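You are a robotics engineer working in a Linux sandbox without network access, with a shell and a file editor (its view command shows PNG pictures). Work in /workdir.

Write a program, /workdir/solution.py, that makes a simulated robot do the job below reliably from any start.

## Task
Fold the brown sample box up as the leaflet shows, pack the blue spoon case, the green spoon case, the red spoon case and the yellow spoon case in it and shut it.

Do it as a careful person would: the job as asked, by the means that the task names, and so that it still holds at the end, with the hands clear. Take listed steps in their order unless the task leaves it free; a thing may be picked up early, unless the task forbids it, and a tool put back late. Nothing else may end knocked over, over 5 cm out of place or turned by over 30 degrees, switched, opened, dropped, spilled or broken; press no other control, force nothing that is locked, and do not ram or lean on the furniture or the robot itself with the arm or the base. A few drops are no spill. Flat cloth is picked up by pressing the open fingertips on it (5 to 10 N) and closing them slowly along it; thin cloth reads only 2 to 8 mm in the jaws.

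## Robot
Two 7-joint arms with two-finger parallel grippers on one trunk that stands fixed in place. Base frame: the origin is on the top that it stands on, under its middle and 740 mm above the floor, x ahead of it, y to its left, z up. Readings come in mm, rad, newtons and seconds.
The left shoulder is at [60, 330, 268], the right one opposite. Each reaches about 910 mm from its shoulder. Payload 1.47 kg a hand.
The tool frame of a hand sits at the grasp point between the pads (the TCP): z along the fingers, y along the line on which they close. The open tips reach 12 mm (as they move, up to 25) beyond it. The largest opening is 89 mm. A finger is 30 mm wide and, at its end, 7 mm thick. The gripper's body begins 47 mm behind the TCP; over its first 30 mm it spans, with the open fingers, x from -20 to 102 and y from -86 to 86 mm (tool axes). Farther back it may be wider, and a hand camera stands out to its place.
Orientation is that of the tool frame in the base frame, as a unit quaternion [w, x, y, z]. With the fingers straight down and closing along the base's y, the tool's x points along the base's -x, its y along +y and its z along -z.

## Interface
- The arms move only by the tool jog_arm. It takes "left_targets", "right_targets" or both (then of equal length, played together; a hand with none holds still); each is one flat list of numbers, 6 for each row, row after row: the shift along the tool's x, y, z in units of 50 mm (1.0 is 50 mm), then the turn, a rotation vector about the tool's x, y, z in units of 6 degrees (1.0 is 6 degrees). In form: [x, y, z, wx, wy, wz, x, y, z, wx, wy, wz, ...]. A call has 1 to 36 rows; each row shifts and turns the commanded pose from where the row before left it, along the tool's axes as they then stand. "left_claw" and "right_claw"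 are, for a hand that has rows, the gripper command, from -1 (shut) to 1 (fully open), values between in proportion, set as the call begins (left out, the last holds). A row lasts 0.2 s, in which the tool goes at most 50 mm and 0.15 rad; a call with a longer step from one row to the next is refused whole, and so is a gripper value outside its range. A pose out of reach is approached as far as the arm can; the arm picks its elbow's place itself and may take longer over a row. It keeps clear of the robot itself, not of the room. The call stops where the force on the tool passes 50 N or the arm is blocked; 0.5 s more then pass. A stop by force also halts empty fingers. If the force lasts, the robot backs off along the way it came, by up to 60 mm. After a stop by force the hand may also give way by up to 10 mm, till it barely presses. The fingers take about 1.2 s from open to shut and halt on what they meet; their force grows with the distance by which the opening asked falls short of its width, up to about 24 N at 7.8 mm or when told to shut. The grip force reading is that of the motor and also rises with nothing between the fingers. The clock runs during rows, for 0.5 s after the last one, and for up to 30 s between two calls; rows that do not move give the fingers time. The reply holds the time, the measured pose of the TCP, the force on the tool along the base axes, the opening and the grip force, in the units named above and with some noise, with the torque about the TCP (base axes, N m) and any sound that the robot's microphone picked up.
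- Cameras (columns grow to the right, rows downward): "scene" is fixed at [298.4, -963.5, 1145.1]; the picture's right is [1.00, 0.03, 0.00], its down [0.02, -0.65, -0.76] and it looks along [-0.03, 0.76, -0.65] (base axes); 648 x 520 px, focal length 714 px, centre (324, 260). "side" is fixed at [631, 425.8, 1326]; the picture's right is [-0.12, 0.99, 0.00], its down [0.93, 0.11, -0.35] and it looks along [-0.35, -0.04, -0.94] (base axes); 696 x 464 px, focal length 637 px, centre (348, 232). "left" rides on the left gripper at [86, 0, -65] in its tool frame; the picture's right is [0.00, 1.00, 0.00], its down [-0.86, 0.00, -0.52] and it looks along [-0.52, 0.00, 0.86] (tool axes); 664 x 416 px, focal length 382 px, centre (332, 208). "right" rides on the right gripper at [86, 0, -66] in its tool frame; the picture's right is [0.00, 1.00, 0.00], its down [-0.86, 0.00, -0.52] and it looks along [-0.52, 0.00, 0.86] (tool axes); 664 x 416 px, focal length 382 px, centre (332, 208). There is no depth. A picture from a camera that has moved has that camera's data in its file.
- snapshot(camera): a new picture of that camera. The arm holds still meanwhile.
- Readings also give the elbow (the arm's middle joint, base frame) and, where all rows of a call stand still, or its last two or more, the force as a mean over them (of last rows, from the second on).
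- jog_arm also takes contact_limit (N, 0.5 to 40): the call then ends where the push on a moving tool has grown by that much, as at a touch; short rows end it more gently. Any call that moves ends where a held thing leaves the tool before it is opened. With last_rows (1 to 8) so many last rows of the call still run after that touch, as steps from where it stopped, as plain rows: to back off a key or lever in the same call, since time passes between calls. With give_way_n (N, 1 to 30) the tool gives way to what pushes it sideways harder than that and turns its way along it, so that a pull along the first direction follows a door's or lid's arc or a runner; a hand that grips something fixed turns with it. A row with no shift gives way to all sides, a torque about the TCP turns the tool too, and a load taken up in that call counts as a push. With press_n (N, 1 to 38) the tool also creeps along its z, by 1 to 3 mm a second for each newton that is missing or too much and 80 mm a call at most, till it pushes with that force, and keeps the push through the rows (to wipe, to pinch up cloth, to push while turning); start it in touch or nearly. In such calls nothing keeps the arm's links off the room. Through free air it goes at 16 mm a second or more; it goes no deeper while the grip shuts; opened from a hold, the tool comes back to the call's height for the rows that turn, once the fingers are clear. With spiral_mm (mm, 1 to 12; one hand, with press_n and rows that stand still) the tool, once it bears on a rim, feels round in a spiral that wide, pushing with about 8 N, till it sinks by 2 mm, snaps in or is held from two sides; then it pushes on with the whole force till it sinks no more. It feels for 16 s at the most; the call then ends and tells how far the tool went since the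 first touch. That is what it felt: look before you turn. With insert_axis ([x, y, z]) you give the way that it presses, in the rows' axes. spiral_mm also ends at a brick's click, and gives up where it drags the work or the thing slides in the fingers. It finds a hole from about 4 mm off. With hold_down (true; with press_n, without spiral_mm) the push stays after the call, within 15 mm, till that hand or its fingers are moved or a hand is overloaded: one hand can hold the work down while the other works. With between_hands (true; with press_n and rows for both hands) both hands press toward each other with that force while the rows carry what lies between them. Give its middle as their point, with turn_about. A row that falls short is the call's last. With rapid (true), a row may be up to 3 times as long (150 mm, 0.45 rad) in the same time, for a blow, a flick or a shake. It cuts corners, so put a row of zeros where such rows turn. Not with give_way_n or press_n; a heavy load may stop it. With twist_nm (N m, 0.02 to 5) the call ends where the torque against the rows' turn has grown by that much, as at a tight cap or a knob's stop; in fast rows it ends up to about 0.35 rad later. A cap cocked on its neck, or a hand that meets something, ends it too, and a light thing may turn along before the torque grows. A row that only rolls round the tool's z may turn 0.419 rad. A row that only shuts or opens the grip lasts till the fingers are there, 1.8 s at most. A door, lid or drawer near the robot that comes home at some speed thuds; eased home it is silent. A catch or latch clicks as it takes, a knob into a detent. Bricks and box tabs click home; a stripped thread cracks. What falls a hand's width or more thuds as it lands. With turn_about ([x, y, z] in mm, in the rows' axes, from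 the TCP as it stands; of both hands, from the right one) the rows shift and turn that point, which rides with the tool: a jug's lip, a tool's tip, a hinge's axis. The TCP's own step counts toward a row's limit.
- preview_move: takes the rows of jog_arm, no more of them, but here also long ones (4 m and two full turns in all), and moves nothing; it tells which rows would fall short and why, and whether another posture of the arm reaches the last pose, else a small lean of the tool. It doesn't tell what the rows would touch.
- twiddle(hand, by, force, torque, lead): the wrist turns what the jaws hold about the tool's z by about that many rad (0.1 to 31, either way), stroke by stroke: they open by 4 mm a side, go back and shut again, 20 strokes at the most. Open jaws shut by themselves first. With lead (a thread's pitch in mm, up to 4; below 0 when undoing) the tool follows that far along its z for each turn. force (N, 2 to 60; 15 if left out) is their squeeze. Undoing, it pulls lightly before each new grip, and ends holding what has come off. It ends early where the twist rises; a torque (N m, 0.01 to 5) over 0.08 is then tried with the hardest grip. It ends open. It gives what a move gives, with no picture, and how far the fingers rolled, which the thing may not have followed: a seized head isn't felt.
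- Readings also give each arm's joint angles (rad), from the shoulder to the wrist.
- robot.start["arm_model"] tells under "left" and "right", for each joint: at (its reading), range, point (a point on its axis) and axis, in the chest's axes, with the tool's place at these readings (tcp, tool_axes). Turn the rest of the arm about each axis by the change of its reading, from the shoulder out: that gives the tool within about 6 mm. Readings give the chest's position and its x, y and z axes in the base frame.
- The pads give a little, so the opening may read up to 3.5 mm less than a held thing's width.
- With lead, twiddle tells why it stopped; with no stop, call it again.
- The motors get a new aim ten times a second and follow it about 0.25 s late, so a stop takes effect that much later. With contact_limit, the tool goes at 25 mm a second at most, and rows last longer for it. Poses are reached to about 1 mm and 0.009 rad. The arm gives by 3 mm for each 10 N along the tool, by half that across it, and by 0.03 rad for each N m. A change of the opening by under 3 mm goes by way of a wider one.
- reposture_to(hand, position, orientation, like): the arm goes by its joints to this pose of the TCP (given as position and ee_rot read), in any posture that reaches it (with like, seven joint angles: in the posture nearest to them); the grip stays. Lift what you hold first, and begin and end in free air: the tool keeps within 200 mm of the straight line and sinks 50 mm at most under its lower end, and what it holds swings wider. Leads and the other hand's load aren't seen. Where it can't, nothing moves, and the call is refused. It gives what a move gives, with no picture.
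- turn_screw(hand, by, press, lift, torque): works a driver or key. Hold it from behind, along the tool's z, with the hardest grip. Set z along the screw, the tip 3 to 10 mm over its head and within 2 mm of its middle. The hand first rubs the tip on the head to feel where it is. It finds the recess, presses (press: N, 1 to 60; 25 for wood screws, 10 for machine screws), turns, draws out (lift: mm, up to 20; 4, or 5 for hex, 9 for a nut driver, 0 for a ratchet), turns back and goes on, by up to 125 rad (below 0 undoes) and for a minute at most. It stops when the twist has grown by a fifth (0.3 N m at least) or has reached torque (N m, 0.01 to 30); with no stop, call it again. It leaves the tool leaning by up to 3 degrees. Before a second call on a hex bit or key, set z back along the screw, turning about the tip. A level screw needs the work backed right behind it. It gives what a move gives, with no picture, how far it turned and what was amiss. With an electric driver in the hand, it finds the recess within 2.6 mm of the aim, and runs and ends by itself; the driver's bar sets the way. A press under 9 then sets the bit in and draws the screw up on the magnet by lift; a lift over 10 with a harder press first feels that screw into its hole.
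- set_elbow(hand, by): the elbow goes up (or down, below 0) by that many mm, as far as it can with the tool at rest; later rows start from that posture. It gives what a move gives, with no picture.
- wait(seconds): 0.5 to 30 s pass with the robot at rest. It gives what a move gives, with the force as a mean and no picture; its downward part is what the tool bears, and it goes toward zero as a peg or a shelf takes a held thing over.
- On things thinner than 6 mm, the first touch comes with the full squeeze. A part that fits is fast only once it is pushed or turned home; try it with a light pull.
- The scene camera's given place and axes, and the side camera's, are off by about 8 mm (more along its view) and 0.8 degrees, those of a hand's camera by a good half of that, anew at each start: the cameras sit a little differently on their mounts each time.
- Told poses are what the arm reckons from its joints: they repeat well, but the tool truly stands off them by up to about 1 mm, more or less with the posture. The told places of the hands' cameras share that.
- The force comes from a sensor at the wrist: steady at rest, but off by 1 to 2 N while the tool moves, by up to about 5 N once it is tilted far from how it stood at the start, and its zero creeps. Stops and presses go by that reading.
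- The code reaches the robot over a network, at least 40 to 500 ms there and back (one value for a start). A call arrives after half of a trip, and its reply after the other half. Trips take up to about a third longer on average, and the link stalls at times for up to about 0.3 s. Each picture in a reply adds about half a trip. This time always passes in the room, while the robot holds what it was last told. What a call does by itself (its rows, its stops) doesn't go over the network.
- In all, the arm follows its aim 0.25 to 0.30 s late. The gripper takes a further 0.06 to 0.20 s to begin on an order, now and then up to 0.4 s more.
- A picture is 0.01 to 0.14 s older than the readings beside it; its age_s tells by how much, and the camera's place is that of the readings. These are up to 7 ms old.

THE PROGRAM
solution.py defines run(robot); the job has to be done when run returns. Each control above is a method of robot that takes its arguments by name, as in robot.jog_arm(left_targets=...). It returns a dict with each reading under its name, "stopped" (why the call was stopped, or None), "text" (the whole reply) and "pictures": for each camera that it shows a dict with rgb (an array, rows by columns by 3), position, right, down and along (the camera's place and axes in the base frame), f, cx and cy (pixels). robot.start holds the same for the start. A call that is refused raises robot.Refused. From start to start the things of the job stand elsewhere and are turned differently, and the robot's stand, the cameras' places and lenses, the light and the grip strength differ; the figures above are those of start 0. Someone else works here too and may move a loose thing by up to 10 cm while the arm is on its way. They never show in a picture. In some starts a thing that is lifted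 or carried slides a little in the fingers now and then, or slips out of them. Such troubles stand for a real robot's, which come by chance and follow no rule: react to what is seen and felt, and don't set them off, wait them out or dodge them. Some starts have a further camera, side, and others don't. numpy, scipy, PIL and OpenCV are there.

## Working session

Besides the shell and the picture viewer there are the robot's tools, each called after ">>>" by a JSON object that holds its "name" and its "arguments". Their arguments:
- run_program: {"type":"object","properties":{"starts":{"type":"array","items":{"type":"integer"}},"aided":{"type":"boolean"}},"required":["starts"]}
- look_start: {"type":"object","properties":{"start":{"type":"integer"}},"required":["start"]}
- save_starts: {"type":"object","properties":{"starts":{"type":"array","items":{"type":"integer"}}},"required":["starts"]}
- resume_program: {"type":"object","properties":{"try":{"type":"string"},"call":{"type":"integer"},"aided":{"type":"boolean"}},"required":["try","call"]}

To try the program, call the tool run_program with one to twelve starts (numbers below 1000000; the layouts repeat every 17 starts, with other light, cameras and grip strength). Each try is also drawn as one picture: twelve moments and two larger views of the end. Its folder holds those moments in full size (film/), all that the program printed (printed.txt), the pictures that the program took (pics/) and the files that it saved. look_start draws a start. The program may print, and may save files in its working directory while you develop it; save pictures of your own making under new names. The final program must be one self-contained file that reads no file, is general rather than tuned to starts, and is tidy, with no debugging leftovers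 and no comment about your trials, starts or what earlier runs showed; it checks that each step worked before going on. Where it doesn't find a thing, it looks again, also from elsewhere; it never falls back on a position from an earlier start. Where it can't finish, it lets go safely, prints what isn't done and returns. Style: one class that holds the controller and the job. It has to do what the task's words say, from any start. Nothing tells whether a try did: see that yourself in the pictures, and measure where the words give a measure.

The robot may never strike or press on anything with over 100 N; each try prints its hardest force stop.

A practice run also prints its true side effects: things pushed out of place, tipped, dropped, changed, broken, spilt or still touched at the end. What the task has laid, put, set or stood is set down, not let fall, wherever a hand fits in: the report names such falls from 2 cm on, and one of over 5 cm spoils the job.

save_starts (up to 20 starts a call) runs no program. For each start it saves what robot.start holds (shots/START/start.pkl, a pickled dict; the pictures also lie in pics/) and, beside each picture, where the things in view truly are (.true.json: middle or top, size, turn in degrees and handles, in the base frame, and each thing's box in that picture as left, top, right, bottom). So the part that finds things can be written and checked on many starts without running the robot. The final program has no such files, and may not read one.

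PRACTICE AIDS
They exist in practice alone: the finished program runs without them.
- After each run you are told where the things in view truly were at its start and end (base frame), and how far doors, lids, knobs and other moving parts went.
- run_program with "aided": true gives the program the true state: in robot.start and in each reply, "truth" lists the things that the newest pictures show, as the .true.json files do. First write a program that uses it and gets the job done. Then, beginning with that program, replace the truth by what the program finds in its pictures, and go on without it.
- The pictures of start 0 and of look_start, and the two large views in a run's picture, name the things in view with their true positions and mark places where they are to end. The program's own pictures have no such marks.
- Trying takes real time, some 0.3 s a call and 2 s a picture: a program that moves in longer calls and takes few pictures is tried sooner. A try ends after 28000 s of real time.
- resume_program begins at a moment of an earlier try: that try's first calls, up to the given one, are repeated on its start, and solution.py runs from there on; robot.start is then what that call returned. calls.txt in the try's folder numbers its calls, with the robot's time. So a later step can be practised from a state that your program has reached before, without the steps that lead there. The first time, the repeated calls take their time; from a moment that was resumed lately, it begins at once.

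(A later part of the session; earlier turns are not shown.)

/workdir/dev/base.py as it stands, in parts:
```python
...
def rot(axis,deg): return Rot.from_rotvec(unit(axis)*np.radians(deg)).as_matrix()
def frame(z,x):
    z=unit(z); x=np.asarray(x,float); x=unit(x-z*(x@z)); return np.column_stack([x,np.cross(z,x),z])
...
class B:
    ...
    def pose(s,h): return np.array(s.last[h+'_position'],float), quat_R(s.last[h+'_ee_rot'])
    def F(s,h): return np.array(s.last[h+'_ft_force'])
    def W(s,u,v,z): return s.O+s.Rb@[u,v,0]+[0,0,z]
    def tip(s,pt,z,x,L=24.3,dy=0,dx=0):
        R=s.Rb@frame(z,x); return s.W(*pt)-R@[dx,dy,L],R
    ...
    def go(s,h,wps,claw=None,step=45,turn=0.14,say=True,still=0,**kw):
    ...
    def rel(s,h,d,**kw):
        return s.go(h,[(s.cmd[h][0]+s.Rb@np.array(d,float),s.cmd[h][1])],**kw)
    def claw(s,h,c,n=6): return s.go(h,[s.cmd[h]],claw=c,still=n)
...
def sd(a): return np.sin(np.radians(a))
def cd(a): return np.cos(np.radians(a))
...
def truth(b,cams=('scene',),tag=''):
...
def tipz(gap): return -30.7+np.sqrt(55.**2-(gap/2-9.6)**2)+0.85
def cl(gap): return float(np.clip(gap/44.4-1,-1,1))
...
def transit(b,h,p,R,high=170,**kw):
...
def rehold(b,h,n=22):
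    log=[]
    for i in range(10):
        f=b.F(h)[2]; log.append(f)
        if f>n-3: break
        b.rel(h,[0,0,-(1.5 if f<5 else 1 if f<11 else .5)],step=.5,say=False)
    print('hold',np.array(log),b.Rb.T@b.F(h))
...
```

```bash
cd /workdir; cat > dev/e19.py <<'EOF'
def lidstate(b,cams,tag):
    T=truth(b,cams,tag); t=T.get('brown sample box lid')
    if not t: return None
    c=b.Rb.T@(np.array(t['centre'])-b.O); L=t['now']
    bw=np.degrees(np.arctan2(c[2]-1.5,-(c[0]+66.5))-np.arctan2(61*sd(L),47+61*cd(L)))
    e=np.array([-66.5-47*cd(bw)-122.5*cd(bw+L),1.5+47*sd(bw)+122.5*sd(bw+L)])
    print('     BW %.0f LID %.0f end'%(bw,L),e); return bw,L,e
def run(robot):
    b=B(robot); h='right'; b.holder='left'
    bw,L,e=lidstate(b,('scene','left'),'start')
    a0=np.degrees(np.arctan2(e[1],-e[0]-66.5))
    def Q(a,lam,R=166,m=20):
        c=np.array([-66.5,0,1.5])+R*np.array([-cd(a),0,sd(a)]); z=np.array([sd(lam),0,-cd(lam)]); n=np.array([cd(lam),0,sd(lam)])
        return b.tip(c+z*m-n*12,z,[0,-1,0])
    b.go(h,[Q(a0+20,10,215),Q(a0,30,200,25),Q(a0-1,30,172,25)],claw=-1); lidstate(b,(h,'left'),'at')
    for A in ((20,25,30,35,40),(45,50,55,60),(65,70,75,80),(85,90,95)):
        b.go(h,[Q(a,30-max(0,a-50)/2,169-a/12,25) for a in A],step=10); lidstate(b,(h,'left'),'push')
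    b.go(h,[Q(a,30-max(0,a-50)/2,172-a/12,25) for a in (80,65,50,40)]); lidstate(b,(h,'left','scene'),'back')
    b.holder=None; b.claw('left',cl(24),2); b.rel('left',[0,0,60],say=False)
    Z=[-sd(30),0,-cd(30)]
    b.go('left',[b.tip((90,0,70),Z,[0,-1,0]),b.tip((75.5,0,28),Z,[0,-1,0])],claw=-1,step=15)
    for A in ((45,50,55,60),(65,70,75,80),(85,90,95)):
        b.go(h,[Q(a,30-max(0,a-50)/2,169-a/12,25) for a in A],step=10); lidstate(b,(h,'left'),'push')
    Z=[sd(8),0,-cd(8)]
    for A in ((110,120),(130,140),(150,155),(160,165),(170,175),(178,180)):
        b.go(h,[b.tip((-66.5-90*cd(a)-5*sd(a),0,48.5+90*sd(a)-2*cd(a)),Z,[0,-1,0]) for a in A],step=6); lidstate(b,(h,'left','scene'),'shut')
        if b.F(h)[2]>12: break
    print(b.last['text'][:200])
EOF
cat dev/base.py dev/ops.py dev/e19.py > solution.py
```

```text
(no output)
```

>>> {"name": "resume_program", "arguments": {"try": "033_start10", "call": 384, "aided": true}}

```text
start 10: the program ran to its end; ended at 607 s after 57 calls; force stops 6, the hardest at 62 N; side effects: case tray was pushed out of place; sample box lid is still touched; sample box flap is still touched; crew shirt is still touched; picture: runs/034_start10/film.png
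truly, at the start (base frame, mm): brown sample box middle [240.0, 2.0, 2.0], turned 112.0 degrees; blue spoon case middle [291.0, 291.0, 14.0], turned 94.0 degrees; brown sample box inside top [239.0, 2.0, 3.0], turned 112.0 degrees; green spoon case middle [289.0, 389.0, 14.0], turned 89.0 degrees; red spoon case middle [217.0, 289.0, 14.0], turned 87.0 degrees; yellow spoon case middle [215.0, 387.0, 14.0], turned 93.0 degrees; blue t-shirt middle [19.0, 601.0, 22.0], its own corners (two of the hem, then the upper outer ends) [[-140.0, 710.0, 40.0], [130.0, 701.0, 34.0], [176.0, 578.0, 20.0], [-119.0, 555.0, 36.0]], the middle of its top edge [54.0, 476.0, 44.0], 23% lying open; laundry basket middle [15.0, 600.0, 25.0], turned 90.0 degrees; brown sample box inner wall middle [374.0, 55.0, 2.0], turned to -0.0 degrees (shut 90.0, open 0.0); brown sample box wall top middle [349.0, 46.0, 2.0], turned to -0.0 degrees (shut 90.0, open 0.0); brown sample box left front ear middle [369.0, -70.0, 2.0], turned to -0.0 degrees (shut 90.0, open 0.0); brown sample box front wall middle [324.0, 36.0, 2.0], turned to -0.0 degrees (shut 90.0, open 0.0); brown sample box left side middle [283.0, -105.0, 2.0], turned to 0.0 degrees (shut 90.0, open 0.0); brown sample box right front ear middle [284.0, 143.0, 2.0], turned to -0.0 degrees (shut 90.0, open 0.0); steel tray middle [253.0, 339.0, 6.0], turned 91.0 degrees; brown sample box right side middle [198.0, 109.0, 2.0], turned to 0.0 degrees (shut 90.0, open 0.0)
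truly, at the end (base frame, mm): brown sample box middle [233.0, 208.0, 2.0], turned -168.0 degrees; blue spoon case middle [277.0, 192.0, 13.0], turned -167.0 degrees; brown sample box inside top [233.0, 207.0, 3.0], turned -168.0 degrees; green spoon case middle [198.0, 179.0, 13.0], turned -168.0 degrees; red spoon case middle [220.0, 339.0, 14.0], turned 99.0 degrees; yellow spoon case middle [200.0, 434.0, 14.0], turned 104.0 degrees; brown sample box lid flap middle [237.0, 187.0, 130.0], turned to 111.1 degrees (shut 90.0, open 0.0); brown sample box lid middle [246.0, 145.0, 92.0], turned to 68.7 degrees (shut 90.0, open 0.0); brown sample box wall top middle [220.0, 271.0, 49.0], turned to 80.9 degrees (shut 90.0, open 0.0); brown sample box left lid wing middle [330.0, 179.0, 86.0], turned to 84.4 degrees (shut 90.0, open 0.0); brown sample box inner wall middle [221.0, 267.0, 27.0], turned to 98.1 degrees (shut 90.0, open 0.0); brown sample box front wall middle [220.0, 274.0, 25.0], turned to 89.5 degrees (shut 90.0, open 0.0); brown sample box left side middle [323.0, 227.0, 26.0], turned to 88.7 degrees (shut 90.0, open 0.0); brown sample box left back ear middle [311.0, 158.0, 26.0], turned to 86.0 degrees (shut 90.0, open 0.0); brown sample box left front ear middle [282.0, 283.0, 26.0], turned to 89.9 degrees (shut 90.0, open 0.0); brown sample box back wall middle [250.0, 129.0, 21.0], turned to 51.4 degrees (shut 90.0, open 0.0)
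truly, parts that move: brown sample box inner wall turns from 90 (shut) to 0 (open) degrees: -0 at the start, -0 to 99.7 on the way, 98.1 at the end; brown sample box wall top turns from 90 (shut) to 0 (open) degrees: -0 at the start, -0 to 80.9 on the way, 80.9 at the end; brown sample box left front ear turns from 90 (shut) to 0 (open) degrees: -0 at the start, -0 to 89.9 on the way, 89.9 at the end; brown sample box front wall turns from 90 (shut) to 0 (open) degrees: -0 at the start, -0 to 90.5 on the way, 89.5 at the end; brown sample box left side turns from 90 (shut) to 0 (open) degrees: 0 at the start, 0 to 88.8 on the way, 88.7 at the end; brown sample box right front ear turns from 90 (shut) to 0 (open) degrees: -0 at the start, -0 to -0 on the way, -0 at the end; brown sample box right side turns from 90 (shut) to 0 (open) degrees: 0 at the start, 0 to 88.9 on the way, 88.7 at the end; brown sample box right back ear turns from 90 (shut) to 0 (open) degrees: 80.9 at the start, 80.9 to 87.5 on the way, 87.5 at the end
ilt 0 WT=81 IW=100 FW=90 FL=80 LID=24 RS=89 LW=86 LS=89 RW=86 RBE=82
     BW 25 LID 24 end [-189.1  114.1]
l [63.9 -0.5 38.7] err [0. 0. 0.] F [ 0.5 -0.2  0.6] gap 24.4 H0 
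l [83.5 -0.5 94.5] err [-4.1 -0.5 45.5] F [0.7 0.4 0.1] gap 0.0 H0 
r [-158.9    0.3  138.5] err [0.2 0.3 0.7] F [-0.4  0.3  0.4] gap 0.0 H0 
  T push [219.0, 130.0, 2.0] -169.0 tilt 0 FL=80 WT=81 IW=98 FW=90 LID=29 RW=86 LW=86 RS=89 LS=89 RBE=82
     BW 28 LID 29 end [-175.   126.2]
r [-105.7   -0.2  158.7] err [ 0.4 -0.2  1.1] F [-2.  -1.   3.5] gap 0.0 H-0 
  T push [220.0, 173.0, 2.0] -173.0 tilt 0 FL=82 WT=81 LID=50 IW=98 FW=90 RS=89 RBE=82 LW=86 RW=86 LS=89
     BW 28 LID 50 end [-134.4  143. ]
r [-64.6   0.3 160.1] err [-0.4  0.3  0.4] F [-0.7 -0.   0.8] gap 0.0 H0 
  T push [220.0, 173.0, 2.0] -173.0 tilt 0 FL=84 LID=73 WT=81 IW=98 FW=90 RW=86 RS=89 RBE=85 LW=86 BW=42
     BW 42 LID 73 end [-51.  144.2]
r [-47.7  -7.4 159.3] err [-18.5  -7.4   7.8] F [-0.8  1.3  2.8] gap 0.0 H1 stopped in row
  T shut [222.0, 184.0, 2.0] -173.0 tilt 0 FL=107 LID=70 WT=81 IW=98 RW=86 FW=90 LW=85 BW=47 RBE=88 RS=89
     BW 48 LID 70 end [-40.5 144.4]
r [-43.9 -17.9 158.8] err [-39.8 -17.9  26.9] F [-2.  -0.4  1.2] gap 0.0 H0 stopped in row
  T shut [225.0, 201.0, 2.0] -173.0 tilt 0 FL=113 LID=72 WT=81 LW=85 IW=98 LBE=85 FW=90 BW=45 LS=89 RW=86
     BW 45 LID 72 end [-44.7 144. ]
r [-51.7 -16.9 159.6] err [-61.3 -16.9  47.2] F [-3.8  2.   2.4] gap 0.4 H-2 stopped in row
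  T shut [228.0, 203.0, 2.0] -172.0 tilt 0 FL=112 LID=71 WT=81 LW=85 IW=98 FW=90 LBE=88 LS=89 BW=48 LFE=90
     BW 48 LID 71 end [-39.1 143.7]
r [-49.  -15.2 160.5] err [-64.8 -15.2  62.7] F [-5.1  1.7  3.6] gap 0.4 H-2 stopped in row
  T shut [230.0, 204.0, 2.0] -170.0 tilt 0 FL=112 LID=70 WT=81 LW=85 IW=98 FW=90 LBE=88 LS=89 BW=49 LFE=90
     BW 50 LID 70 end [-34.9 143.3]
r [-46.2 -14.  160.8] err [-65.6 -14.   78.4] F [-4.9  0.6  4. ] gap 2.0 H0 stopped in row
  T shut [232.0, 206.0, 2.0] -169.0 tilt 0 FL=111 LID=69 WT=81 LW=85 IW=98 FW=90 LS=89 LBE=87 LFE=90 BW=50
     BW 51 LID 69 end [-34.  143.7]
r [-43.9 -13.1 161. ] err [-64.  -13.1  86.4] F [-4.5  2.   3.4] gap 4.4 H-1 stopped in row
  T shut [233.0, 208.0, 2.0] -168.0 tilt 0 FL=111 LID=69 WT=81 LW=84 IW=98 FW=90 LS=89 LBE=86 LFE=90 BW=51
     BW 52 LID 69 end [-32.9 143.8]
time_s: 606.3
left_position: [250.3, 210.0, 95.1]
left_ee_rot: [0.235, 0.966, 0.11, 0.024]
left_ft_force: [0.0, 3.1, -1.0]
left_torque: [-0.24, -0.1, 0.03]
left_finger_gap: 0.0
left_grip_force: 0.1
le
```

```bash
cd /workdir; head -n 24 runs/034_start10/printed.txt | cut -c1-170; tail -n 60 runs/034_start10/calls.txt | head -n 30 | tr '\n' ';'
```

```text
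  T start [225.0, 96.0, 2.0] -169.0 tilt 0 WT=81 IW=100 FW=90 FL=80 RS=89 LS=89 LID=8 RBE=81 LBE=81 LW=86
     BW 7 LID 8 end [-231.4   39. ]
r [-245.1    0.5   31.2] err [-0.5  0.5 -0.4] F [-0.1 -0.2  0.4] gap 0.0 H1 
  T at [225.0, 97.0, 2.0] -169.0 tilt 0 WT=81 IW=100 FW=90 FL=80 LID=8 RS=89 LS=89 LW=86 RW=86 RBE=81
     BW 7 LID 8 end [-231.5   38.8]
r [-204.     0.   101.6] err [-0.6  0.   0.2] F [-0.7  0.2 -0.4] gap 0.0 H1 
  T push [225.0, 96.0, 2.0] -169.0 tilt 1 WT=81 IW=100 FW=90 FL=80 LID=23 LW=86 RW=86 RS=89 LS=89 BW=24
     BW 25 LID 23 end [-190.7  112.9]
r [-159.1    0.2  137.6] err [-0.   0.2 -0.2] F [-1.  -0.3 -0.8] gap 0.0 H1 
  T push [225.0, 96.0, 3.0] -169.0 tilt 1 WT=81 IW=100 FW=90 FL=80 LID=44 LW=86 RW=86 RS=89 LS=89 BW=28
     BW 30 LID 44 end [-141.7  142.4]
r [-106.5    0.8  157.1] err [-0.4  0.8 -0.5] F [-1.4 -0.2  0.1] gap 0.0 H1 
  T push [225.0, 96.0, 2.0] -169.0 tilt 1 WT=81 IW=100 FW=90 FL=80 LID=50 RW=86 LW=86 RS=89 LS=89 BW=45
     BW 46 LID 50 end [-85.1 157.2]
r [-64.9   0.2 159.5] err [-0.6  0.2 -0.2] F [-1.   0.4 -0.1] gap 0.0 H1 
  T push [225.0, 97.0, 2.0] -169.0 tilt 0 WT=81 IW=100 FW=90 FL=80 LID=51 RW=86 LW=86 RS=89 LS=89 BW=61
     BW 61 LID 51 end [-44.8 156.5]
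r [-206.4    0.2  102.8] err [-0.6  0.2 -0.5] F [-0.1  0.   0.1] gap 0.0 H1 
  T back [225.0, 96.0, 2.0] -169.0 tilt 0 WT=81 IW=100 FW=90 FL=80 LID=24 RS=89 LW=86 LS=89 RW=86 RBE=82
     BW 25 LID 24 end [-189.1  114.1]
l [63.9 -0.5 38.7] err [0. 0. 0.] F [ 0.5 -0.2  0.6] gap 24.4 H0 
l [83.5 -0.5 94.5] err [-4.1 -0.5 45.5] F [0.7 0.4 0.1] gap 0.0 H0 
r [-158.9    0.3  138.5] err [0.2 0.3 0.7] F [-0.4  0.3  0.4] gap 0.0 H0 
  T push [219.0, 130.0, 2.0] -169.0 tilt 0 FL=80 WT=81 IW=98 FW=90 LID=29 RW=86 LW=86 RS=89 LS=89 RBE=82
382 558.5 s snapshot;383 558.7 s snapshot;384 558.9 s snapshot;385 559.2 s snapshot;386 559.5 s snapshot;387 561.9 s jog_arm;388 562.0 s snapshot;389 562.3 s snapshot;390 565.3 s jog_arm;391 565.5 s snapshot;392 565.7 s snapshot;393 568.1 s jog_arm;394 568.2 s snapshot;395 568.5 s snapshot;396 571.0 s jog_arm;397 571.1 s snapshot;398 571.4 s snapshot;399 573.4 s jog_arm;400 573.5 s snapshot;401 573.8 s snapshot;402 575.6 s jog_arm;403 575.7 s snapshot;404 576.1 s snapshot;405 576.3 s snapshot;406 578.1 s jog_arm;407 579.2 s jog_arm;408 582.1 s jog_arm;409 584.4 s jog_arm;410 584.5 s snapshot;411 584.8 s snapshot;
```

View /workdir/runs/034_start10/film.png

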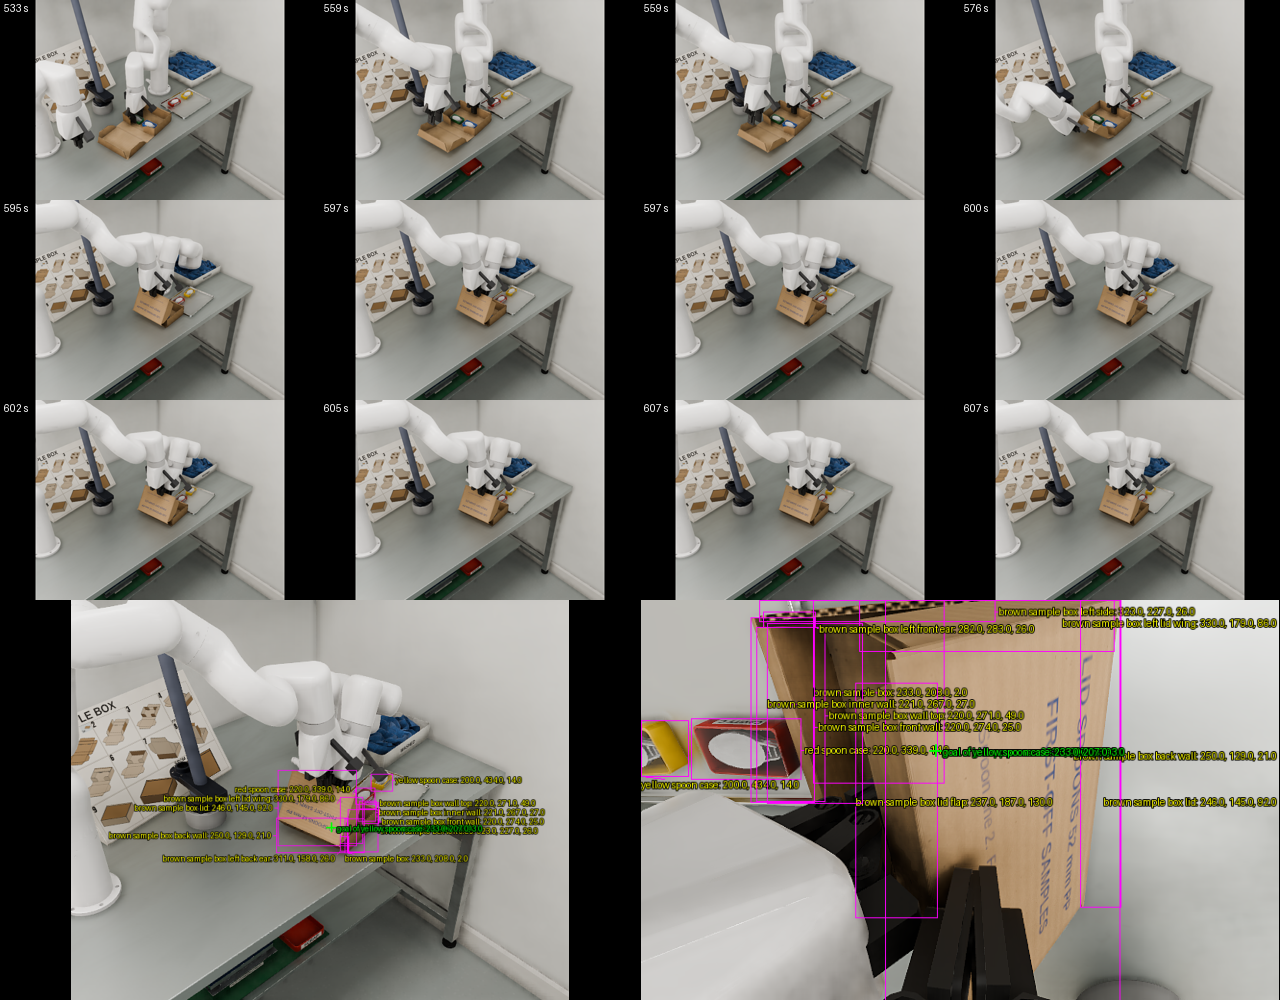

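```bash
cd /workdir; python - <<'EOF'
s=open('dev/e19.py').read()
s=s[:s.index('def run(robot)')]
s+='''def must(b,h):
    if b.last['stopped'] or np.linalg.norm(b.pose(h)[0]-b.cmd[h][0])>6: raise SystemError('short')
def carry(b,h,O1,y1,f):
    O0=b.O.copy(); y0=b.T['brown sample box']['yaw']%360; W=[]
    for t in np.linspace(0,1,8)[1:]:
        b.O=O0+(np.array(O1)-O0)*t; b.Rb=rot([0,0,1],y0+(y1-y0)*t-90); W.append(f())
    b.go(h,W); must(b,h)
def Q(b,t,lid=None,lam=20,r=95):
    lid=t if lid is None else lid
    C=np.array([-66.5-47*cd(t),0,1.5+47*sd(t)]); d=np.array([-cd(t+lid),0,sd(t+lid)]); o=np.array([-sd(t+lid),0,-cd(t+lid)])
    z=np.array([sd(lam),0,-cd(lam)]); n=np.array([cd(lam),0,sd(lam)])
    w=np.clip((t+lid-70)/30,0,1)
    return b.tip((1-w)*(C+122.5*d+z*27-n*12)+w*(C+r*d+1.5*o-6.5*n*(1 if t+lid<150 else 1)),z,[0,-1,0])
def run(robot):
    b=B(robot); h='right'
    lidstate(b,('scene','left'),'start')
    b.go(h,[(np.array([370,-290,170.]),b.Rb@frame(D,[0,-1,0]))],say=False)
    carry(b,'left',[272,-15,0],197,lambda:b.tip((63.5,0,15),D,[0,-1,0]))
    b.claw('left',cl(24),2); b.rel('left',[20,0,70],say=False) if False else b.rel('left',[0,0,60],say=False)
    lidstate(b,('scene','left'),'moved')
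    Z=[-sd(22),0,-cd(22)]
    transit(b,'left',*b.tip((100,0,70),Z,[1,0,0],L=15),claw=cl(80),high=110); must(b,'left')
    b.go('left',[b.tip((95,0,28),Z,[1,0,0],L=15),b.tip((83,0,28),Z,[1,0,0],L=15)],step=10); must(b,'left')
    b.go(h,[Q(b,15),Q(b,23)]); must(b,h)
    for A in ((27,31,35,40),(45,50,55),(60,64,68)):
        b.go(h,[Q(b,a) for a in A],step=10); must(b,h); lidstate(b,(h,'left'),'push')
    for A in ((70,76),(72,82),(73,87),(75,89),(77,90),(80,90),(84,90)):
        b.go(h,[Q(b,*A)],step=3); must(b,h); lidstate(b,(h,'left'),'shut')
        if b.F(h)[2]>8: break
    lidstate(b,('scene',),'end')
'''
open('dev/e20.py','w').write(s)
EOF
cat dev/base.py dev/ops.py dev/e20.py > solution.py
```

```text
(no output)
```

>>> {"name": "resume_program", "arguments": {"try": "034_start10", "call": 405, "aided": true}}

```text
start 10: the program ran to its end; ended at 612 s after 36 calls; force stops 0; side effects: sample box front is still touched; sample box lid is still touched; picture: runs/035_start10/film.png
truly, at the start (base frame, mm): brown sample box middle [240.0, 2.0, 2.0], turned 112.0 degrees; blue spoon case middle [291.0, 291.0, 14.0], turned 94.0 degrees; brown sample box inside top [239.0, 2.0, 3.0], turned 112.0 degrees; green spoon case middle [289.0, 389.0, 14.0], turned 89.0 degrees; red spoon case middle [217.0, 289.0, 14.0], turned 87.0 degrees; yellow spoon case middle [215.0, 387.0, 14.0], turned 93.0 degrees; blue t-shirt middle [19.0, 601.0, 22.0], its own corners (two of the hem, then the upper outer ends) [[-140.0, 710.0, 40.0], [130.0, 701.0, 34.0], [176.0, 578.0, 20.0], [-119.0, 555.0, 36.0]], the middle of its top edge [54.0, 476.0, 44.0], 23% lying open; laundry basket middle [15.0, 600.0, 25.0], turned 90.0 degrees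; brown sample box inner wall middle [374.0, 55.0, 2.0], turned to -0.0 degrees (shut 90.0, open 0.0); brown sample box wall top middle [349.0, 46.0, 2.0], turned to -0.0 degrees (shut 90.0, open 0.0); brown sample box left front ear middle [369.0, -70.0, 2.0], turned to -0.0 degrees (shut 90.0, open 0.0); brown sample box front wall middle [324.0, 36.0, 2.0], turned to -0.0 degrees (shut 90.0, open 0.0); brown sample box left side middle [283.0, -105.0, 2.0], turned to 0.0 degrees (shut 90.0, open 0.0); brown sample box right front ear middle [284.0, 143.0, 2.0], turned to -0.0 degrees (shut 90.0, open 0.0); steel tray middle [253.0, 339.0, 6.0], turned 91.0 degrees; brown sample box right side middle [198.0, 109.0, 2.0], turned to 0.0 degrees (shut 90.0, open 0.0)
truly, at the end (base frame, mm): brown sample box middle [272.0, -13.0, 2.0], turned -163.0 degrees; blue spoon case middle [316.0, -28.0, 13.0], turned -163.0 degrees; green spoon case middle [243.0, -50.0, 13.0], turned -162.0 degrees; red spoon case middle [217.0, 289.0, 14.0], turned 87.0 degrees; yellow spoon case middle [215.0, 387.0, 14.0], turned 93.0 degrees; brown sample box wall top middle [254.0, 48.0, 49.0], turned to 80.9 degrees (shut 90.0, open 0.0); brown sample box front wall middle [253.0, 51.0, 25.0], turned to 89.4 degrees (shut 90.0, open 0.0); brown sample box lid middle [274.0, -20.0, 66.0], turned to 72.8 degrees (shut 90.0, open 0.0); brown sample box inner wall middle [255.0, 44.0, 26.0], turned to 98.2 degrees (shut 90.0, open 0.0); brown sample box lid flap middle [255.0, 44.0, 67.0], turned to 80.0 degrees (shut 90.0, open 0.0); brown sample box back wall middle [292.0, -77.0, 25.0], turned to 90.6 degrees (shut 90.0, open 0.0); brown sample box left lid wing middle [356.0, 13.0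, 50.0], turned to 87.0 degrees (shut 90.0, open 0.0); brown sample box right lid wing middle [188.0, -38.0, 50.0], turned to 87.0 degrees (shut 90.0, open 0.0); brown sample box left back ear middle [354.0, -54.0, 26.0], turned to 90.1 degrees (shut 90.0, open 0.0); brown sample box right back ear middle [228.0, -93.0, 26.0], turned to 90.1 degrees (shut 90.0, open 0.0); brown sample box left side middle [360.0, 14.0, 25.0], turned to 88.7 degrees (shut 90.0, open 0.0)
truly, parts that move: brown sample box inner wall turns from 90 (shut) to 0 (open) degrees: -0 at the start, -0 to 99.7 on the way, 98.2 at the end; brown sample box wall top turns from 90 (shut) to 0 (open) degrees: -0 at the start, -0 to 80.9 on the way, 80.9 at the end; brown sample box left front ear turns from 90 (shut) to 0 (open) degrees: -0 at the start, -0 to -0 on the way, -0 at the end; brown sample box front wall turns from 90 (shut) to 0 (open) degrees: -0 at the start, -0 to 90.5 on the way, 89.4 at the end; brown sample box left side turns from 90 (shut) to 0 (open) degrees: 0 at the start, 0 to 88.8 on the way, 88.7 at the end; brown sample box right front ear turns from 90 (shut) to 0 (open) degrees: -0 at the start, -0 to -0 on the way, -0 at the end; brown sample box right side turns from 90 (shut) to 0 (open) degrees: 0 at the start, 0 to 88.8 on the way, 88.7 at the end; brown sample box lid flap turns from 90 (shut) to 0 (open) degrees: 79.5 at the start, 79.5 to 80.3 on the way, 80 at the end
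.0] -169.0 tilt 0 WT=81 IW=100 FW=90 FL=80 LID=24 RS=89 LW=86 LS=89 RW=86 RBE=82
     BW 25 LID 24 end [-189.1  114.1]
l [63.5  0.1 38.7] err [ 0.   0.1 -0.6] F [ 0.9 -0.4  0.9] gap 9.2 H0 
l [63.2  0.2 38.7] err [-0.3  0.2 -0.6] F [ 0.5 -0.4  1. ] gap 24.4 H0 
  T moved [272.0, -15.0, 2.0] -163.0 tilt 0 WT=81 IW=98 FW=90 FL=80 RS=89 LS=89 RBE=82 LBE=81 LID=24 BW=24
     BW 24 LID 24 end [-190.6  112.5]
l [105.6  -0.1  83.7] err [-0.  -0.1 -0.2] F [ 0.9  0.1 -0.2] gap 80.0 H0 
l [88.5  0.4 41.8] err [-0.1  0.4 -0.1] F [ 1.1  0.2 -0.5] gap 80.0 H0 
r [-205.3   -0.3  101.3] err [-0.  -0.3 -0. ] F [ 0.4 -0.1  0.2] gap 0.0 H-0 
r [-135.    -1.   145.3] err [-0.6 -1.  -0.4] F [-0.7  0.1  0.1] gap 0.0 H-0 
  T push [272.0, -15.0, 2.0] -163.0 tilt 0 WT=81 FW=90 IW=98 FL=80 LID=37 LW=86 RW=86 RS=89 LS=89 BW=45
     BW 45 LID 37 end [-117.3  156. ]
r [-76.7  -0.7 149.3] err [ 0.1 -0.7 -1.1] F [-0.9 -0.   0.5] gap 0.0 H-0 
  T push [272.0, -15.0, 2.0] -163.0 tilt 0 WT=81 FW=90 IW=98 FL=80 LID=48 LW=86 RW=86 BW=61 RS=89 LS=89
     BW 61 LID 48 end [-50.2 158.6]
r [-31.7  -1.1 132.2] err [-0.5 -1.1 -0.6] F [-0.7  0.5  2.2] gap 0.0 H-0 
  T push [272.0, -15.0, 2.0] -163.0 tilt 0 WT=81 FW=90 IW=98 LID=56 FL=80 LW=86 RW=86 BW=77 RS=89 LBE=88
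     BW 78 LID 56 end [  7.7 136.3]
r [-19.9  -1.1 119.7] err [-0.8 -1.1 -0.9] F [-0.5 -0.2  2.1] gap 0.0 H-0 
  T shut [272.0, -15.0, 2.0] -163.0 tilt 0 WT=81 FW=90 IW=98 LID=55 FL=80 LW=86 RW=86 BW=87 LBE=89 RBE=89
     BW 87 LID 55 end [ 27.6 123.6]
r [-12.2  -0.8 109. ] err [-1.4 -0.8 -0.8] F [-0.6  1.1  1.8] gap 0.0 H-0 
  T shut [272.0, -15.0, 2.0] -163.0 tilt 0 WT=81 FW=90 LID=60 IW=98 FL=80 LW=86 BW=90 RW=86 LBE=90 RBE=90
     BW 91 LID 60 end [ 40.8 108.6]
r [ -6.7  -0.8 100.2] err [-0.8 -0.8 -0.8] F [-0.3 -0.7  1.9] gap 0.0 H-0 
  T shut [272.0, -15.0, 2.0] -163.0 tilt 0 WT=81 FW=90 LID=68 IW=98 FL=80 BW=90 LW=87 RW=87 LBE=90 RBE=90
     BW 91 LID 68 end [48.1 93.6]
r [-3.5 -0.9 94.1] err [-1.3 -0.9 -1. ] F [-1.3 -0.   1.5] gap 0.0 H-0 
  T shut [272.0, -15.0, 2.0] -163.0 tilt 0 WT=81 FW=90 LID=73 IW=98 FL=80 BW=90 LW=87 RW=87 LBE=90 RBE=90
     BW 91 LID 73 end [51.6 83.5]
r [-1.  -2.1 93.9] err [-1.7 -2.1  3.2] F [-7.2  4.  13. ] gap 0.0 H0 
  T shut [272.0, -13.0, 2.0] -163.0 tilt 0 WT=81 FW=89 LID=73 IW=98 FL=80 BW=91 LW=87 RW=87 LBE=90 RBE=90
     BW 91 LID 73 end [51.5 83.3]
  T end [272.0, -13.0, 2.0] -163.0 tilt 0 WT=81 FW=89 LID=73 IW=98 FL=80 BW=91 LW=87 RW=87 LBE=90 RBE=90 LS=89
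     BW 91 LID 73 end [51.5 83.3]
```

```bash
cd /workdir; python - <<'EOF'
s=open('dev/e20.py').read()
s=s[:s.index('def run(robot)')]
s+='''def run(robot):
    b=B(robot); h='right'
    lidstate(b,('scene','left'),'start')
    b.holder='right'; print(b.F('right')); rehold(b,'right',11)
    Z=[-sd(22),0,-cd(22)]
    def C(u,z): return b.tip((u,0,z),Z,[1,0,0],L=tipz(80),dx=-15)
    b.go('left',[C(76,35),C(76,58)],step=10); must(b,'left')
    for u in (66,63,60,57,54):
        b.go('left',[C(u,58)],step=1.5); must(b,'left'); print(b.Rb.T@b.F('right')); lidstate(b,('left','right'),'flap')
    for a in (77,80):
        b.go(h,[Q(b,90,a,r=70)[0:2] if 0 else (b.cmd[h][0]+[0,0,-3.5],None)],step=1.5); lidstate(b,('left','right'),'down')
        if b.F(h)[2]>12: break
    b.go('left',[C(80,62),C(85,75)],step=8)
    for i in range(8):
        b.rel(h,[.5,0,-3],step=1.5); lidstate(b,('left','right'),'down'); 
        if 'click' in b.last['text'] or 'sound' in b.last['text']: print(b.last['text'][-400:])
        if b.F(h)[2]>12: break
    b.rel(h,[0,0,10],step=2); lidstate(b,('left','right'),'up')
    b.rel(h,[-20,0,50],step=6); lidstate(b,('left','right','scene'),'free')
    b.last=robot.wait(seconds=5); lidstate(b,('left','right','scene'),'free')
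'''
open('dev/e21.py','w').write(s)
EOF
cat dev/base.py dev/ops.py dev/e21.py > solution.py; tail -n 1 runs/035_start10/calls.txt
```

```text
441 611.7 s snapshot
```

>>> {"name": "resume_program", "arguments": {"try": "035_start10", "call": 441, "aided": true}}

```text
start 10: the program crashed; ended at 623 s after 16 calls; force stops 0; side effects: sample box lid is still touched; sample box flap is still touched; picture: runs/036_start10/film.png
truly, at the start (base frame, mm): brown sample box middle [240.0, 2.0, 2.0], turned 112.0 degrees; blue spoon case middle [291.0, 291.0, 14.0], turned 94.0 degrees; brown sample box inside top [239.0, 2.0, 3.0], turned 112.0 degrees; green spoon case middle [289.0, 389.0, 14.0], turned 89.0 degrees; red spoon case middle [217.0, 289.0, 14.0], turned 87.0 degrees; yellow spoon case middle [215.0, 387.0, 14.0], turned 93.0 degrees; blue t-shirt middle [19.0, 601.0, 22.0], its own corners (two of the hem, then the upper outer ends) [[-140.0, 710.0, 40.0], [130.0, 701.0, 34.0], [176.0, 578.0, 20.0], [-119.0, 555.0, 36.0]], the middle of its top edge [54.0, 476.0, 44.0], 23% lying open; laundry basket middle [15.0, 600.0, 25.0], turned 90.0 degrees; brown sample box inner wall middle [374.0, 55.0, 2.0], turned to -0.0 degrees (shut 90.0, open 0.0); brown sample box wall top middle [349.0, 46.0, 2.0], turned to -0.0 degrees (shut 90.0, open 0.0); brown sample box left front ear middle [369.0, -70.0, 2.0], turned to -0.0 degrees (shut 90.0, open 0.0); brown sample box front wall middle [324.0, 36.0, 2.0], turned to -0.0 degrees (shut 90.0, open 0.0); brown sample box left side middle [283.0, -105.0, 2.0], turned to 0.0 degrees (shut 90.0, open 0.0); brown sample box right front ear middle [284.0, 143.0, 2.0], turned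 to -0.0 degrees (shut 90.0, open 0.0); steel tray middle [253.0, 339.0, 6.0], turned 91.0 degrees; brown sample box right side middle [198.0, 109.0, 2.0], turned to 0.0 degrees (shut 90.0, open 0.0)
truly, at the end (base frame, mm): brown sample box middle [275.0, -15.0, 1.0], turned -163.0 degrees; brown sample box inside top [275.0, -16.0, 3.0], turned -163.0 degrees; red spoon case middle [217.0, 289.0, 14.0], turned 87.0 degrees; yellow spoon case middle [215.0, 387.0, 14.0], turned 93.0 degrees; brown sample box lid flap middle [257.0, 42.0, 67.0], turned to 82.3 degrees (shut 90.0, open 0.0); brown sample box wall top middle [256.0, 45.0, 49.0], turned to 80.9 degrees (shut 90.0, open 0.0); brown sample box lid middle [277.0, -21.0, 66.0], turned to 72.6 degrees (shut 90.0, open 0.0); brown sample box front wall middle [255.0, 49.0, 25.0], turned to 90.7 degrees (shut 90.0, open 0.0); brown sample box inner wall middle [257.0, 42.0, 26.0], turned to 98.1 degrees (shut 90.0, open 0.0); brown sample box back wall middle [294.0, -78.0, 25.0], turned to 90.5 degrees (shut 90.0, open 0.0); brown sample box left lid wing middle [358.0, 12.0, 51.0], turned to 87.0 degrees (shut 90.0, open 0.0); brown sample box right lid wing middle [190.0, -40.0, 51.0], turned to 87.0 degrees (shut 90.0, open 0.0); brown sample box left back ear middle [356.0, -56.0, 25.0], turned to 90.0 degrees (shut 90.0, open 0.0); brown sample box left side middle [362.0, 13.0, 25.0], turned to 88.7 degrees (shut 90.0, open 0.0); brown sample box right side middle [187.0, -42.0, 25.0], turned to 88.8 degrees (shut 90.0, open 0.0); steel tray middle [253.0, 339.0, 6.0], turned 91.0 degrees
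truly, parts that move: brown sample box inner wall turns from 90 (shut) to 0 (open) degrees: -0 at the start, -0 to 99.7 on the way, 98.1 at the end; brown sample box wall top turns from 90 (shut) to 0 (open) degrees: -0 at the start, -0 to 80.9 on the way, 80.9 at the end; brown sample box left front ear turns from 90 (shut) to 0 (open) degrees: -0 at the start, -0 to -0 on the way, -0 at the end; brown sample box front wall turns from 90 (shut) to 0 (open) degrees: -0 at the start, -0 to 90.7 on the way, 90.7 at the end; brown sample box left side turns from 90 (shut) to 0 (open) degrees: 0 at the start, 0 to 88.8 on the way, 88.7 at the end; brown sample box right front ear turns from 90 (shut) to 0 (open) degrees: -0 at the start, -0 to -0 on the way, -0 at the end; brown sample box right side turns from 90 (shut) to 0 (open) degrees: 0 at the start, 0 to 88.8 on the way, 88.8 at the end; brown sample box lid flap turns from 90 (shut) to 0 (open) degrees: 80.3 at the start, 78.2 to 82.3 on the way, 82.3 at the end
  T start [272.0, -13.0, 2.0] -163.0 tilt 0 WT=81 FW=89 LID=73 IW=98 FL=80 BW=91 LW=87 RW=87 LBE=90 RBE=90 LS=89
     BW 91 LID 73 end [51.5 83.3]
[-1.5 -8.1 13. ]
hold [13.] [-7.3  3.8 13. ]
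l [94.3  0.  67.6] err [-1.6  0.   0.4] F [ 0.8  0.4 -0.7] gap 80.0 H10 
l [87.2  0.1 66.9] err [ 1.3  0.1 -0.3] F [6.1 0.8 2.1] gap 80.4 H10 
[-2.6  1.   9.7]
  T flap [273.0, -12.0, 2.0] -163.0 tilt 0 FL=78 LID=74 WT=81 FW=90 IW=98 BW=90 LW=87 RW=87 LBE=90 LS=89 RS=89
     BW 90 LID 74 end [51.3 82.6]
l [85.8  1.2 66.6] err [ 2.9  1.2 -0.6] F [9.5 3.  2.8] gap 81.2 H11 
[-4.4  1.4 10.8]
  T flap [273.0, -12.0, 2.0] -163.0 tilt 0 FL=78 WT=81 LID=74 FW=90 IW=98 BW=89 LW=87 RW=87 LBE=90 LS=89 RS=89
     BW 90 LID 74 end [51.2 82.1]
l [84.4  0.7 66.5] err [ 4.5  0.7 -0.7] F [13.1  0.1  5. ] gap 81.6 H12 
[-6.4  1.9 12.1]
  T flap [273.0, -12.0, 1.0] -163.0 tilt 0 FL=80 WT=81 LID=74 FW=91 IW=98 BW=89 LW=87 RW=87 LBE=90 LS=89 RS=89
     BW 89 LID 74 end [50.5 82.9]
l [82.5  0.5 66.2] err [ 5.7  0.5 -1. ] F [18.5  0.8  8.9] gap 82.0 H13 
[-9.2  1.7 13.3]
  T flap [273.0, -13.0, 1.0] -163.0 tilt 0 FL=80 WT=81 LID=74 FW=91 IW=98 BW=89 LW=87 RW=87 LBE=90 LS=89 RS=89
     BW 89 LID 74 end [50.3 83.4]
l [81.6  0.1 66.1] err [ 7.7  0.1 -1.1] F [20.9  0.2  9.3] gap 82.4 H17 
Traceback (most recent call last):
  File "solution.py", line 207, in run
    b.go('left',[C(u,58)],step=1.5); must(b,'left'); print(b.Rb.T@b.F('right')); lidstate(b,('left','right'),'flap')
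                                     ~~~~^^^^^^^^^^
  File "solution.py", line 187, in must
    if b.last['stopped'] or np.linalg.norm(b.pose(h)[0]-b.cmd[h][0])>6: raise SystemError('short')
                                                                        ^^^^^^^^^^^^^^^^^^^^^^^^^^
SystemError: short
```

```bash
cd /workdir; sed -n '405,418p' runs/035_start10/calls.txt | tr '\n' ';'; python - <<'EOF'
s=open('dev/e20.py').read()
s=s[:s.index('def Q(b,t')]
s+='''def Q(b,t,lid=None,lam=30,r=80,g=84):
    lid=t if lid is None else lid
    C=np.array([-66.5-47*cd(t),0,1.5+47*sd(t)]); d=np.array([-cd(t+lid),0,sd(t+lid)]); o=np.array([-sd(t+lid),0,-cd(t+lid)])
    z=np.array([sd(lam),0,-cd(lam)]); n=np.array([cd(lam),0,sd(lam)])
    w=np.clip((t+lid-60)/50,0,1)
    return b.tip((1-w)*(C+122.5*d+z*27-n*12)+w*(C+(r+6)*d+1.5*o-6.5*n),z,[0,-1,0],L=tipz(g),dy=-g/2)
def E(b,lid,u=3.5,lam=30,g=84):
    return b.tip((u,0,48.5+((u+66.5)*cd(lid)+1.5)/sd(lid)),[sd(lam),0,-cd(lam)],[0,-1,0],L=tipz(g),dy=-g/2)
def run(robot):
    b=B(robot); h='right'
    lidstate(b,('scene','left'),'start')
    b.go(h,[Q(b,15),Q(b,23)],claw=cl(84)); must(b,h)
    for A in ((27,31,35,40),(45,50,55),(60,64,68)):
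        b.go(h,[Q(b,a) for a in A],step=10); must(b,h); lidstate(b,(h,'left'),'push')
    b.go(h,[E(b,55,-15),E(b,62,-5),E(b,68)],step=5); must(b,h); lidstate(b,(h,'left'),'ready')
    Z=[-sd(22),0,-cd(22)]
    def C(u,z): return b.tip((u,0,z),Z,[1,0,0],L=tipz(80),dx=-15)
    b.go('left',[C(78,35),C(78,68)],step=10); must(b,'left'); lidstate(b,('left','right'),'up')
    for u in (60,53):
        b.go('left',[C(u,68)],step=3); must(b,'left'); print(b.Rb.T@b.F('right')); lidstate(b,('left','right'),'flap')
    for a in (72,76):
        b.go(h,[E(b,a)],step=1.5); lidstate(b,('left','right'),'down')
        if b.F(h)[2]>12: return
    b.go('left',[C(80,72),C(90,85)],step=8); lidstate(b,('left','right'),'away')
    for a in (80,84,87,89,90,91,92):
        b.go(h,[E(b,a)],step=1.5); lidstate(b,('left',),'down')
        if 'click' in b.last['text'] or 'sound' in b.last['text']: print(b.last['text'][-400:])
        if b.F(h)[2]>12: break
    b.rel(h,[-2,0,10],step=2); lidstate(b,('left','right'),'up')
    b.rel(h,[-20,0,50],step=6); lidstate(b,('left','right','scene'),'free')
    b.last=robot.wait(seconds=5); lidstate(b,('left','right','scene'),'free')
'''
open('dev/e22.py','w').write(s)
EOF
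cat dev/base.py dev/ops.py dev/e22.py > solution.py
```

```text
405 576.3 s snapshot;406 576.5 s snapshot;407 576.8 s snapshot;408 578.6 s jog_arm;409 580.7 s jog_arm;410 582.4 s jog_arm;411 583.5 s jog_arm;412 583.6 s snapshot;413 583.9 s snapshot;414 589.4 s jog_arm;415 591.5 s jog_arm;416 593.1 s jog_arm;417 596.0 s jog_arm;418 596.1 s snapshot;
```

>>> {"name": "resume_program", "arguments": {"try": "035_start10", "call": 415, "aided": true}}

```text
start 10: the program ran to its end; ended at 640 s after 58 calls; force stops 0; side effects: sample box lid is still touched; picture: runs/037_start10/film.png
truly, at the start (base frame, mm): brown sample box middle [240.0, 2.0, 2.0], turned 112.0 degrees; blue spoon case middle [291.0, 291.0, 14.0], turned 94.0 degrees; brown sample box inside top [239.0, 2.0, 3.0], turned 112.0 degrees; green spoon case middle [289.0, 389.0, 14.0], turned 89.0 degrees; red spoon case middle [217.0, 289.0, 14.0], turned 87.0 degrees; yellow spoon case middle [215.0, 387.0, 14.0], turned 93.0 degrees; blue t-shirt middle [19.0, 601.0, 22.0], its own corners (two of the hem, then the upper outer ends) [[-140.0, 710.0, 40.0], [130.0, 701.0, 34.0], [176.0, 578.0, 20.0], [-119.0, 555.0, 36.0]], the middle of its top edge [54.0, 476.0, 44.0], 23% lying open; laundry basket middle [15.0, 600.0, 25.0], turned 90.0 degrees; brown sample box inner wall middle [374.0, 55.0, 2.0], turned to -0.0 degrees (shut 90.0, open 0.0); brown sample box wall top middle [349.0, 46.0, 2.0], turned to -0.0 degrees (shut 90.0, open 0.0); brown sample box left front ear middle [369.0, -70.0, 2.0], turned to -0.0 degrees (shut 90.0, open 0.0); brown sample box front wall middle [324.0, 36.0, 2.0], turned to -0.0 degrees (shut 90.0, open 0.0); brown sample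 box left side middle [283.0, -105.0, 2.0], turned to 0.0 degrees (shut 90.0, open 0.0); brown sample box right front ear middle [284.0, 143.0, 2.0], turned to -0.0 degrees (shut 90.0, open 0.0); steel tray middle [253.0, 339.0, 6.0], turned 91.0 degrees; brown sample box right side middle [198.0, 109.0, 2.0], turned to 0.0 degrees (shut 90.0, open 0.0)
truly, at the end (base frame, mm): brown sample box middle [269.0, -10.0, 2.0], turned -163.0 degrees; blue spoon case middle [313.0, -25.0, 13.0], turned -163.0 degrees; brown sample box inside top [270.0, -12.0, 3.0], turned -163.0 degrees; green spoon case middle [240.0, -48.0, 13.0], turned -162.0 degrees; red spoon case middle [217.0, 289.0, 14.0], turned 87.0 degrees; yellow spoon case middle [215.0, 387.0, 14.0], turned 93.0 degrees; brown sample box lid middle [279.0, -42.0, 90.0], turned to 59.1 degrees (shut 90.0, open 0.0); brown sample box wall top middle [251.0, 51.0, 49.0], turned to 80.9 degrees (shut 90.0, open 0.0); brown sample box back wall middle [290.0, -79.0, 25.0], turned to 76.7 degrees (shut 90.0, open 0.0); brown sample box front wall middle [250.0, 54.0, 25.0], turned to 89.5 degrees (shut 90.0, open 0.0); brown sample box inner wall middle [252.0, 47.0, 26.0], turned to 98.1 degrees (shut 90.0, open 0.0); brown sample box lid flap middle [262.0, 14.0, 120.0], turned to 87.6 degrees (shut 90.0, open 0.0); brown sample box left back ear middle [351.0, -52.0, 25.0], turned to 88.5 degrees (shut 90.0, open 0.0); brown sample box right back ear middle [225.0, -90.0, 25.0], turned to 88.5 degrees (shut 90.0, open 0.0); brown sample box left lid wing middle [359.0, -3.0, 80.0], turned to 85.8 degrees (shut 90.0, open 0.0); brown sample box right lid wing middle [191.0, -54.0, 80.0], turned to 86.2 degrees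 (shut 90.0, open 0.0)
truly, parts that move: brown sample box inner wall turns from 90 (shut) to 0 (open) degrees: -0 at the start, -0 to 99.7 on the way, 98.1 at the end; brown sample box wall top turns from 90 (shut) to 0 (open) degrees: -0 at the start, -0 to 80.9 on the way, 80.9 at the end; brown sample box left front ear turns from 90 (shut) to 0 (open) degrees: -0 at the start, -0 to -0 on the way, -0 at the end; brown sample box front wall turns from 90 (shut) to 0 (open) degrees: -0 at the start, -0 to 89.7 on the way, 89.5 at the end; brown sample box left side turns from 90 (shut) to 0 (open) degrees: 0 at the start, 0 to 88.8 on the way, 88.6 at the end; brown sample box right front ear turns from 90 (shut) to 0 (open) degrees: -0 at the start, -0 to -0 on the way, -0 at the end; brown sample box right side turns from 90 (shut) to 0 (open) degrees: 0 at the start, 0 to 88.8 on the way, 88.7 at the end; brown sample box lid flap turns from 90 (shut) to 0 (open) degrees: 80.3 at the start, 80.2 to 106.9 on the way, 87.6 at the end
r [-40.1  -0.6  60. ] err [ 0.  -0.6  0.9] F [-1.7  0.7  4.3] gap 84.8 H-2 
  T down [270.0, -11.0, 2.0] -163.0 tilt 0 FL=107 WT=81 LID=74 BW=90 FW=90 IW=98 LBE=90 RBE=90 LW=87 RW=87
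     BW 90 LID 74 end [51.3 82.6]
l [110.2   0.5  95.1] err [0.3 0.5 0.9] F [ 0.9  0.6 -0.7] gap 80.0 H2 
  T away [270.0, -11.0, 2.0] -163.0 tilt 0 LID=74 BW=90 FL=98 WT=81 LBE=90 RBE=90 FW=90 IW=98 LW=87 RW=87
     BW 91 LID 74 end [53.  79.1]
r [-40.2   0.3  54.1] err [-0.   0.3  0.1] F [ 0.3 -0.2  1.6] gap 84.4 H-0 
  T down [270.0, -10.0, 2.0] -163.0 tilt 0 LID=79 BW=90 WT=81 FL=97 LBE=90 RBE=90 FW=90 IW=98 LW=87 RW=87
     BW 90 LID 79 end [53.7 72.5]
r [-40.4   0.3  49.2] err [-0.2  0.3  0.2] F [0.8 0.2 2.4] gap 84.4 H-1 
  T down [270.0, -10.0, 2.0] -163.0 tilt 0 LID=82 BW=90 WT=81 FL=96 LBE=90 RBE=90 FW=90 IW=98 LW=87 RW=87
     BW 90 LID 82 end [55.3 64.5]
r [-40.3   0.3  45.5] err [-0.1  0.3  0.2] F [0.7 0.3 2.8] gap 84.4 H-0 
  T down [270.0, -11.0, 2.0] -163.0 tilt 0 BW=90 LID=85 WT=81 LBE=90 RBE=90 FL=94 FW=90 IW=98 LW=87 RW=87
     BW 91 LID 85 end [56.7 56.6]
r [-39.7  -0.3  42.6] err [ 0.4 -0.3 -0.3] F [0.3 0.6 2.4] gap 84.4 H-0 
  T down [270.0, -11.0, 2.0] -163.0 tilt 0 BW=90 LID=87 WT=81 LBE=90 RBE=90 FL=93 FW=90 IW=98 LW=88 RW=88
     BW 91 LID 87 end [56.7 52.5]
r [-39.7  -0.3  42.3] err [ 0.4 -0.3  0.7] F [0.1 0.4 2. ] gap 84.4 H-0 
  T down [270.0, -11.0, 2.0] -163.0 tilt 0 BW=90 LID=88 WT=81 LBE=90 RBE=90 FL=92 FW=90 IW=98 LW=88 RW=88
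     BW 91 LID 88 end [56.4 52. ]
r [-39.6  -0.3  40.2] err [ 0.5 -0.3 -0.2] F [0.7 0.4 2.2] gap 84.4 H-0 
  T down [270.0, -11.0, 2.0] -163.0 tilt 0 BW=90 LID=89 WT=81 LBE=90 RBE=90 FW=90 FL=91 IW=98 LW=88 RW=88
     BW 91 LID 89 end [56.7 48.4]
r [-40.1  -0.1  39.6] err [ 0.1 -0.1  0.4] F [ 1.  -1.   2.5] gap 84.8 H-0 
  T down [270.0, -11.0, 2.0] -163.0 tilt 0 BW=90 LID=90 WT=81 LBE=90 RBE=90 FW=90 IW=98 FL=90 LW=88 RW=88
     BW 91 LID 90 end [56.7 46.5]
r [-41.8   0.   48.4] err [ 0.4  0.  -0.8] F [ 0.1 -0.1  0.8] gap 84.0 H-0 
  T up [270.0, -11.0, 2.0] -163.0 tilt 0 BW=87 LID=87 WT=81 LBE=89 RBE=89 FL=91 FW=90 IW=98 LW=88 RW=88
     BW 87 LID 87 end [52.9 61.8]
r [-61.8   0.3  99. ] err [ 0.4  0.3 -0.2] F [-0.4  0.2  0.2] gap 84.0 H-0 
  T free [269.0, -10.0, 2.0] -163.0 tilt 0 LID=59 WT=81 BW=77 FW=90 IW=98 FL=88 LBE=88 RBE=88 LW=86 RW=86
     BW 77 LID 59 end [ 10.5 132.7]
  T free [269.0, -10.0, 2.0] -163.0 tilt 0 LID=59 WT=81 BW=77 FW=90 IW=98 FL=88 LBE=88 RBE=88 LW=86 RW=86
     BW 77 LID 59 end [ 10.5 132.7]
```

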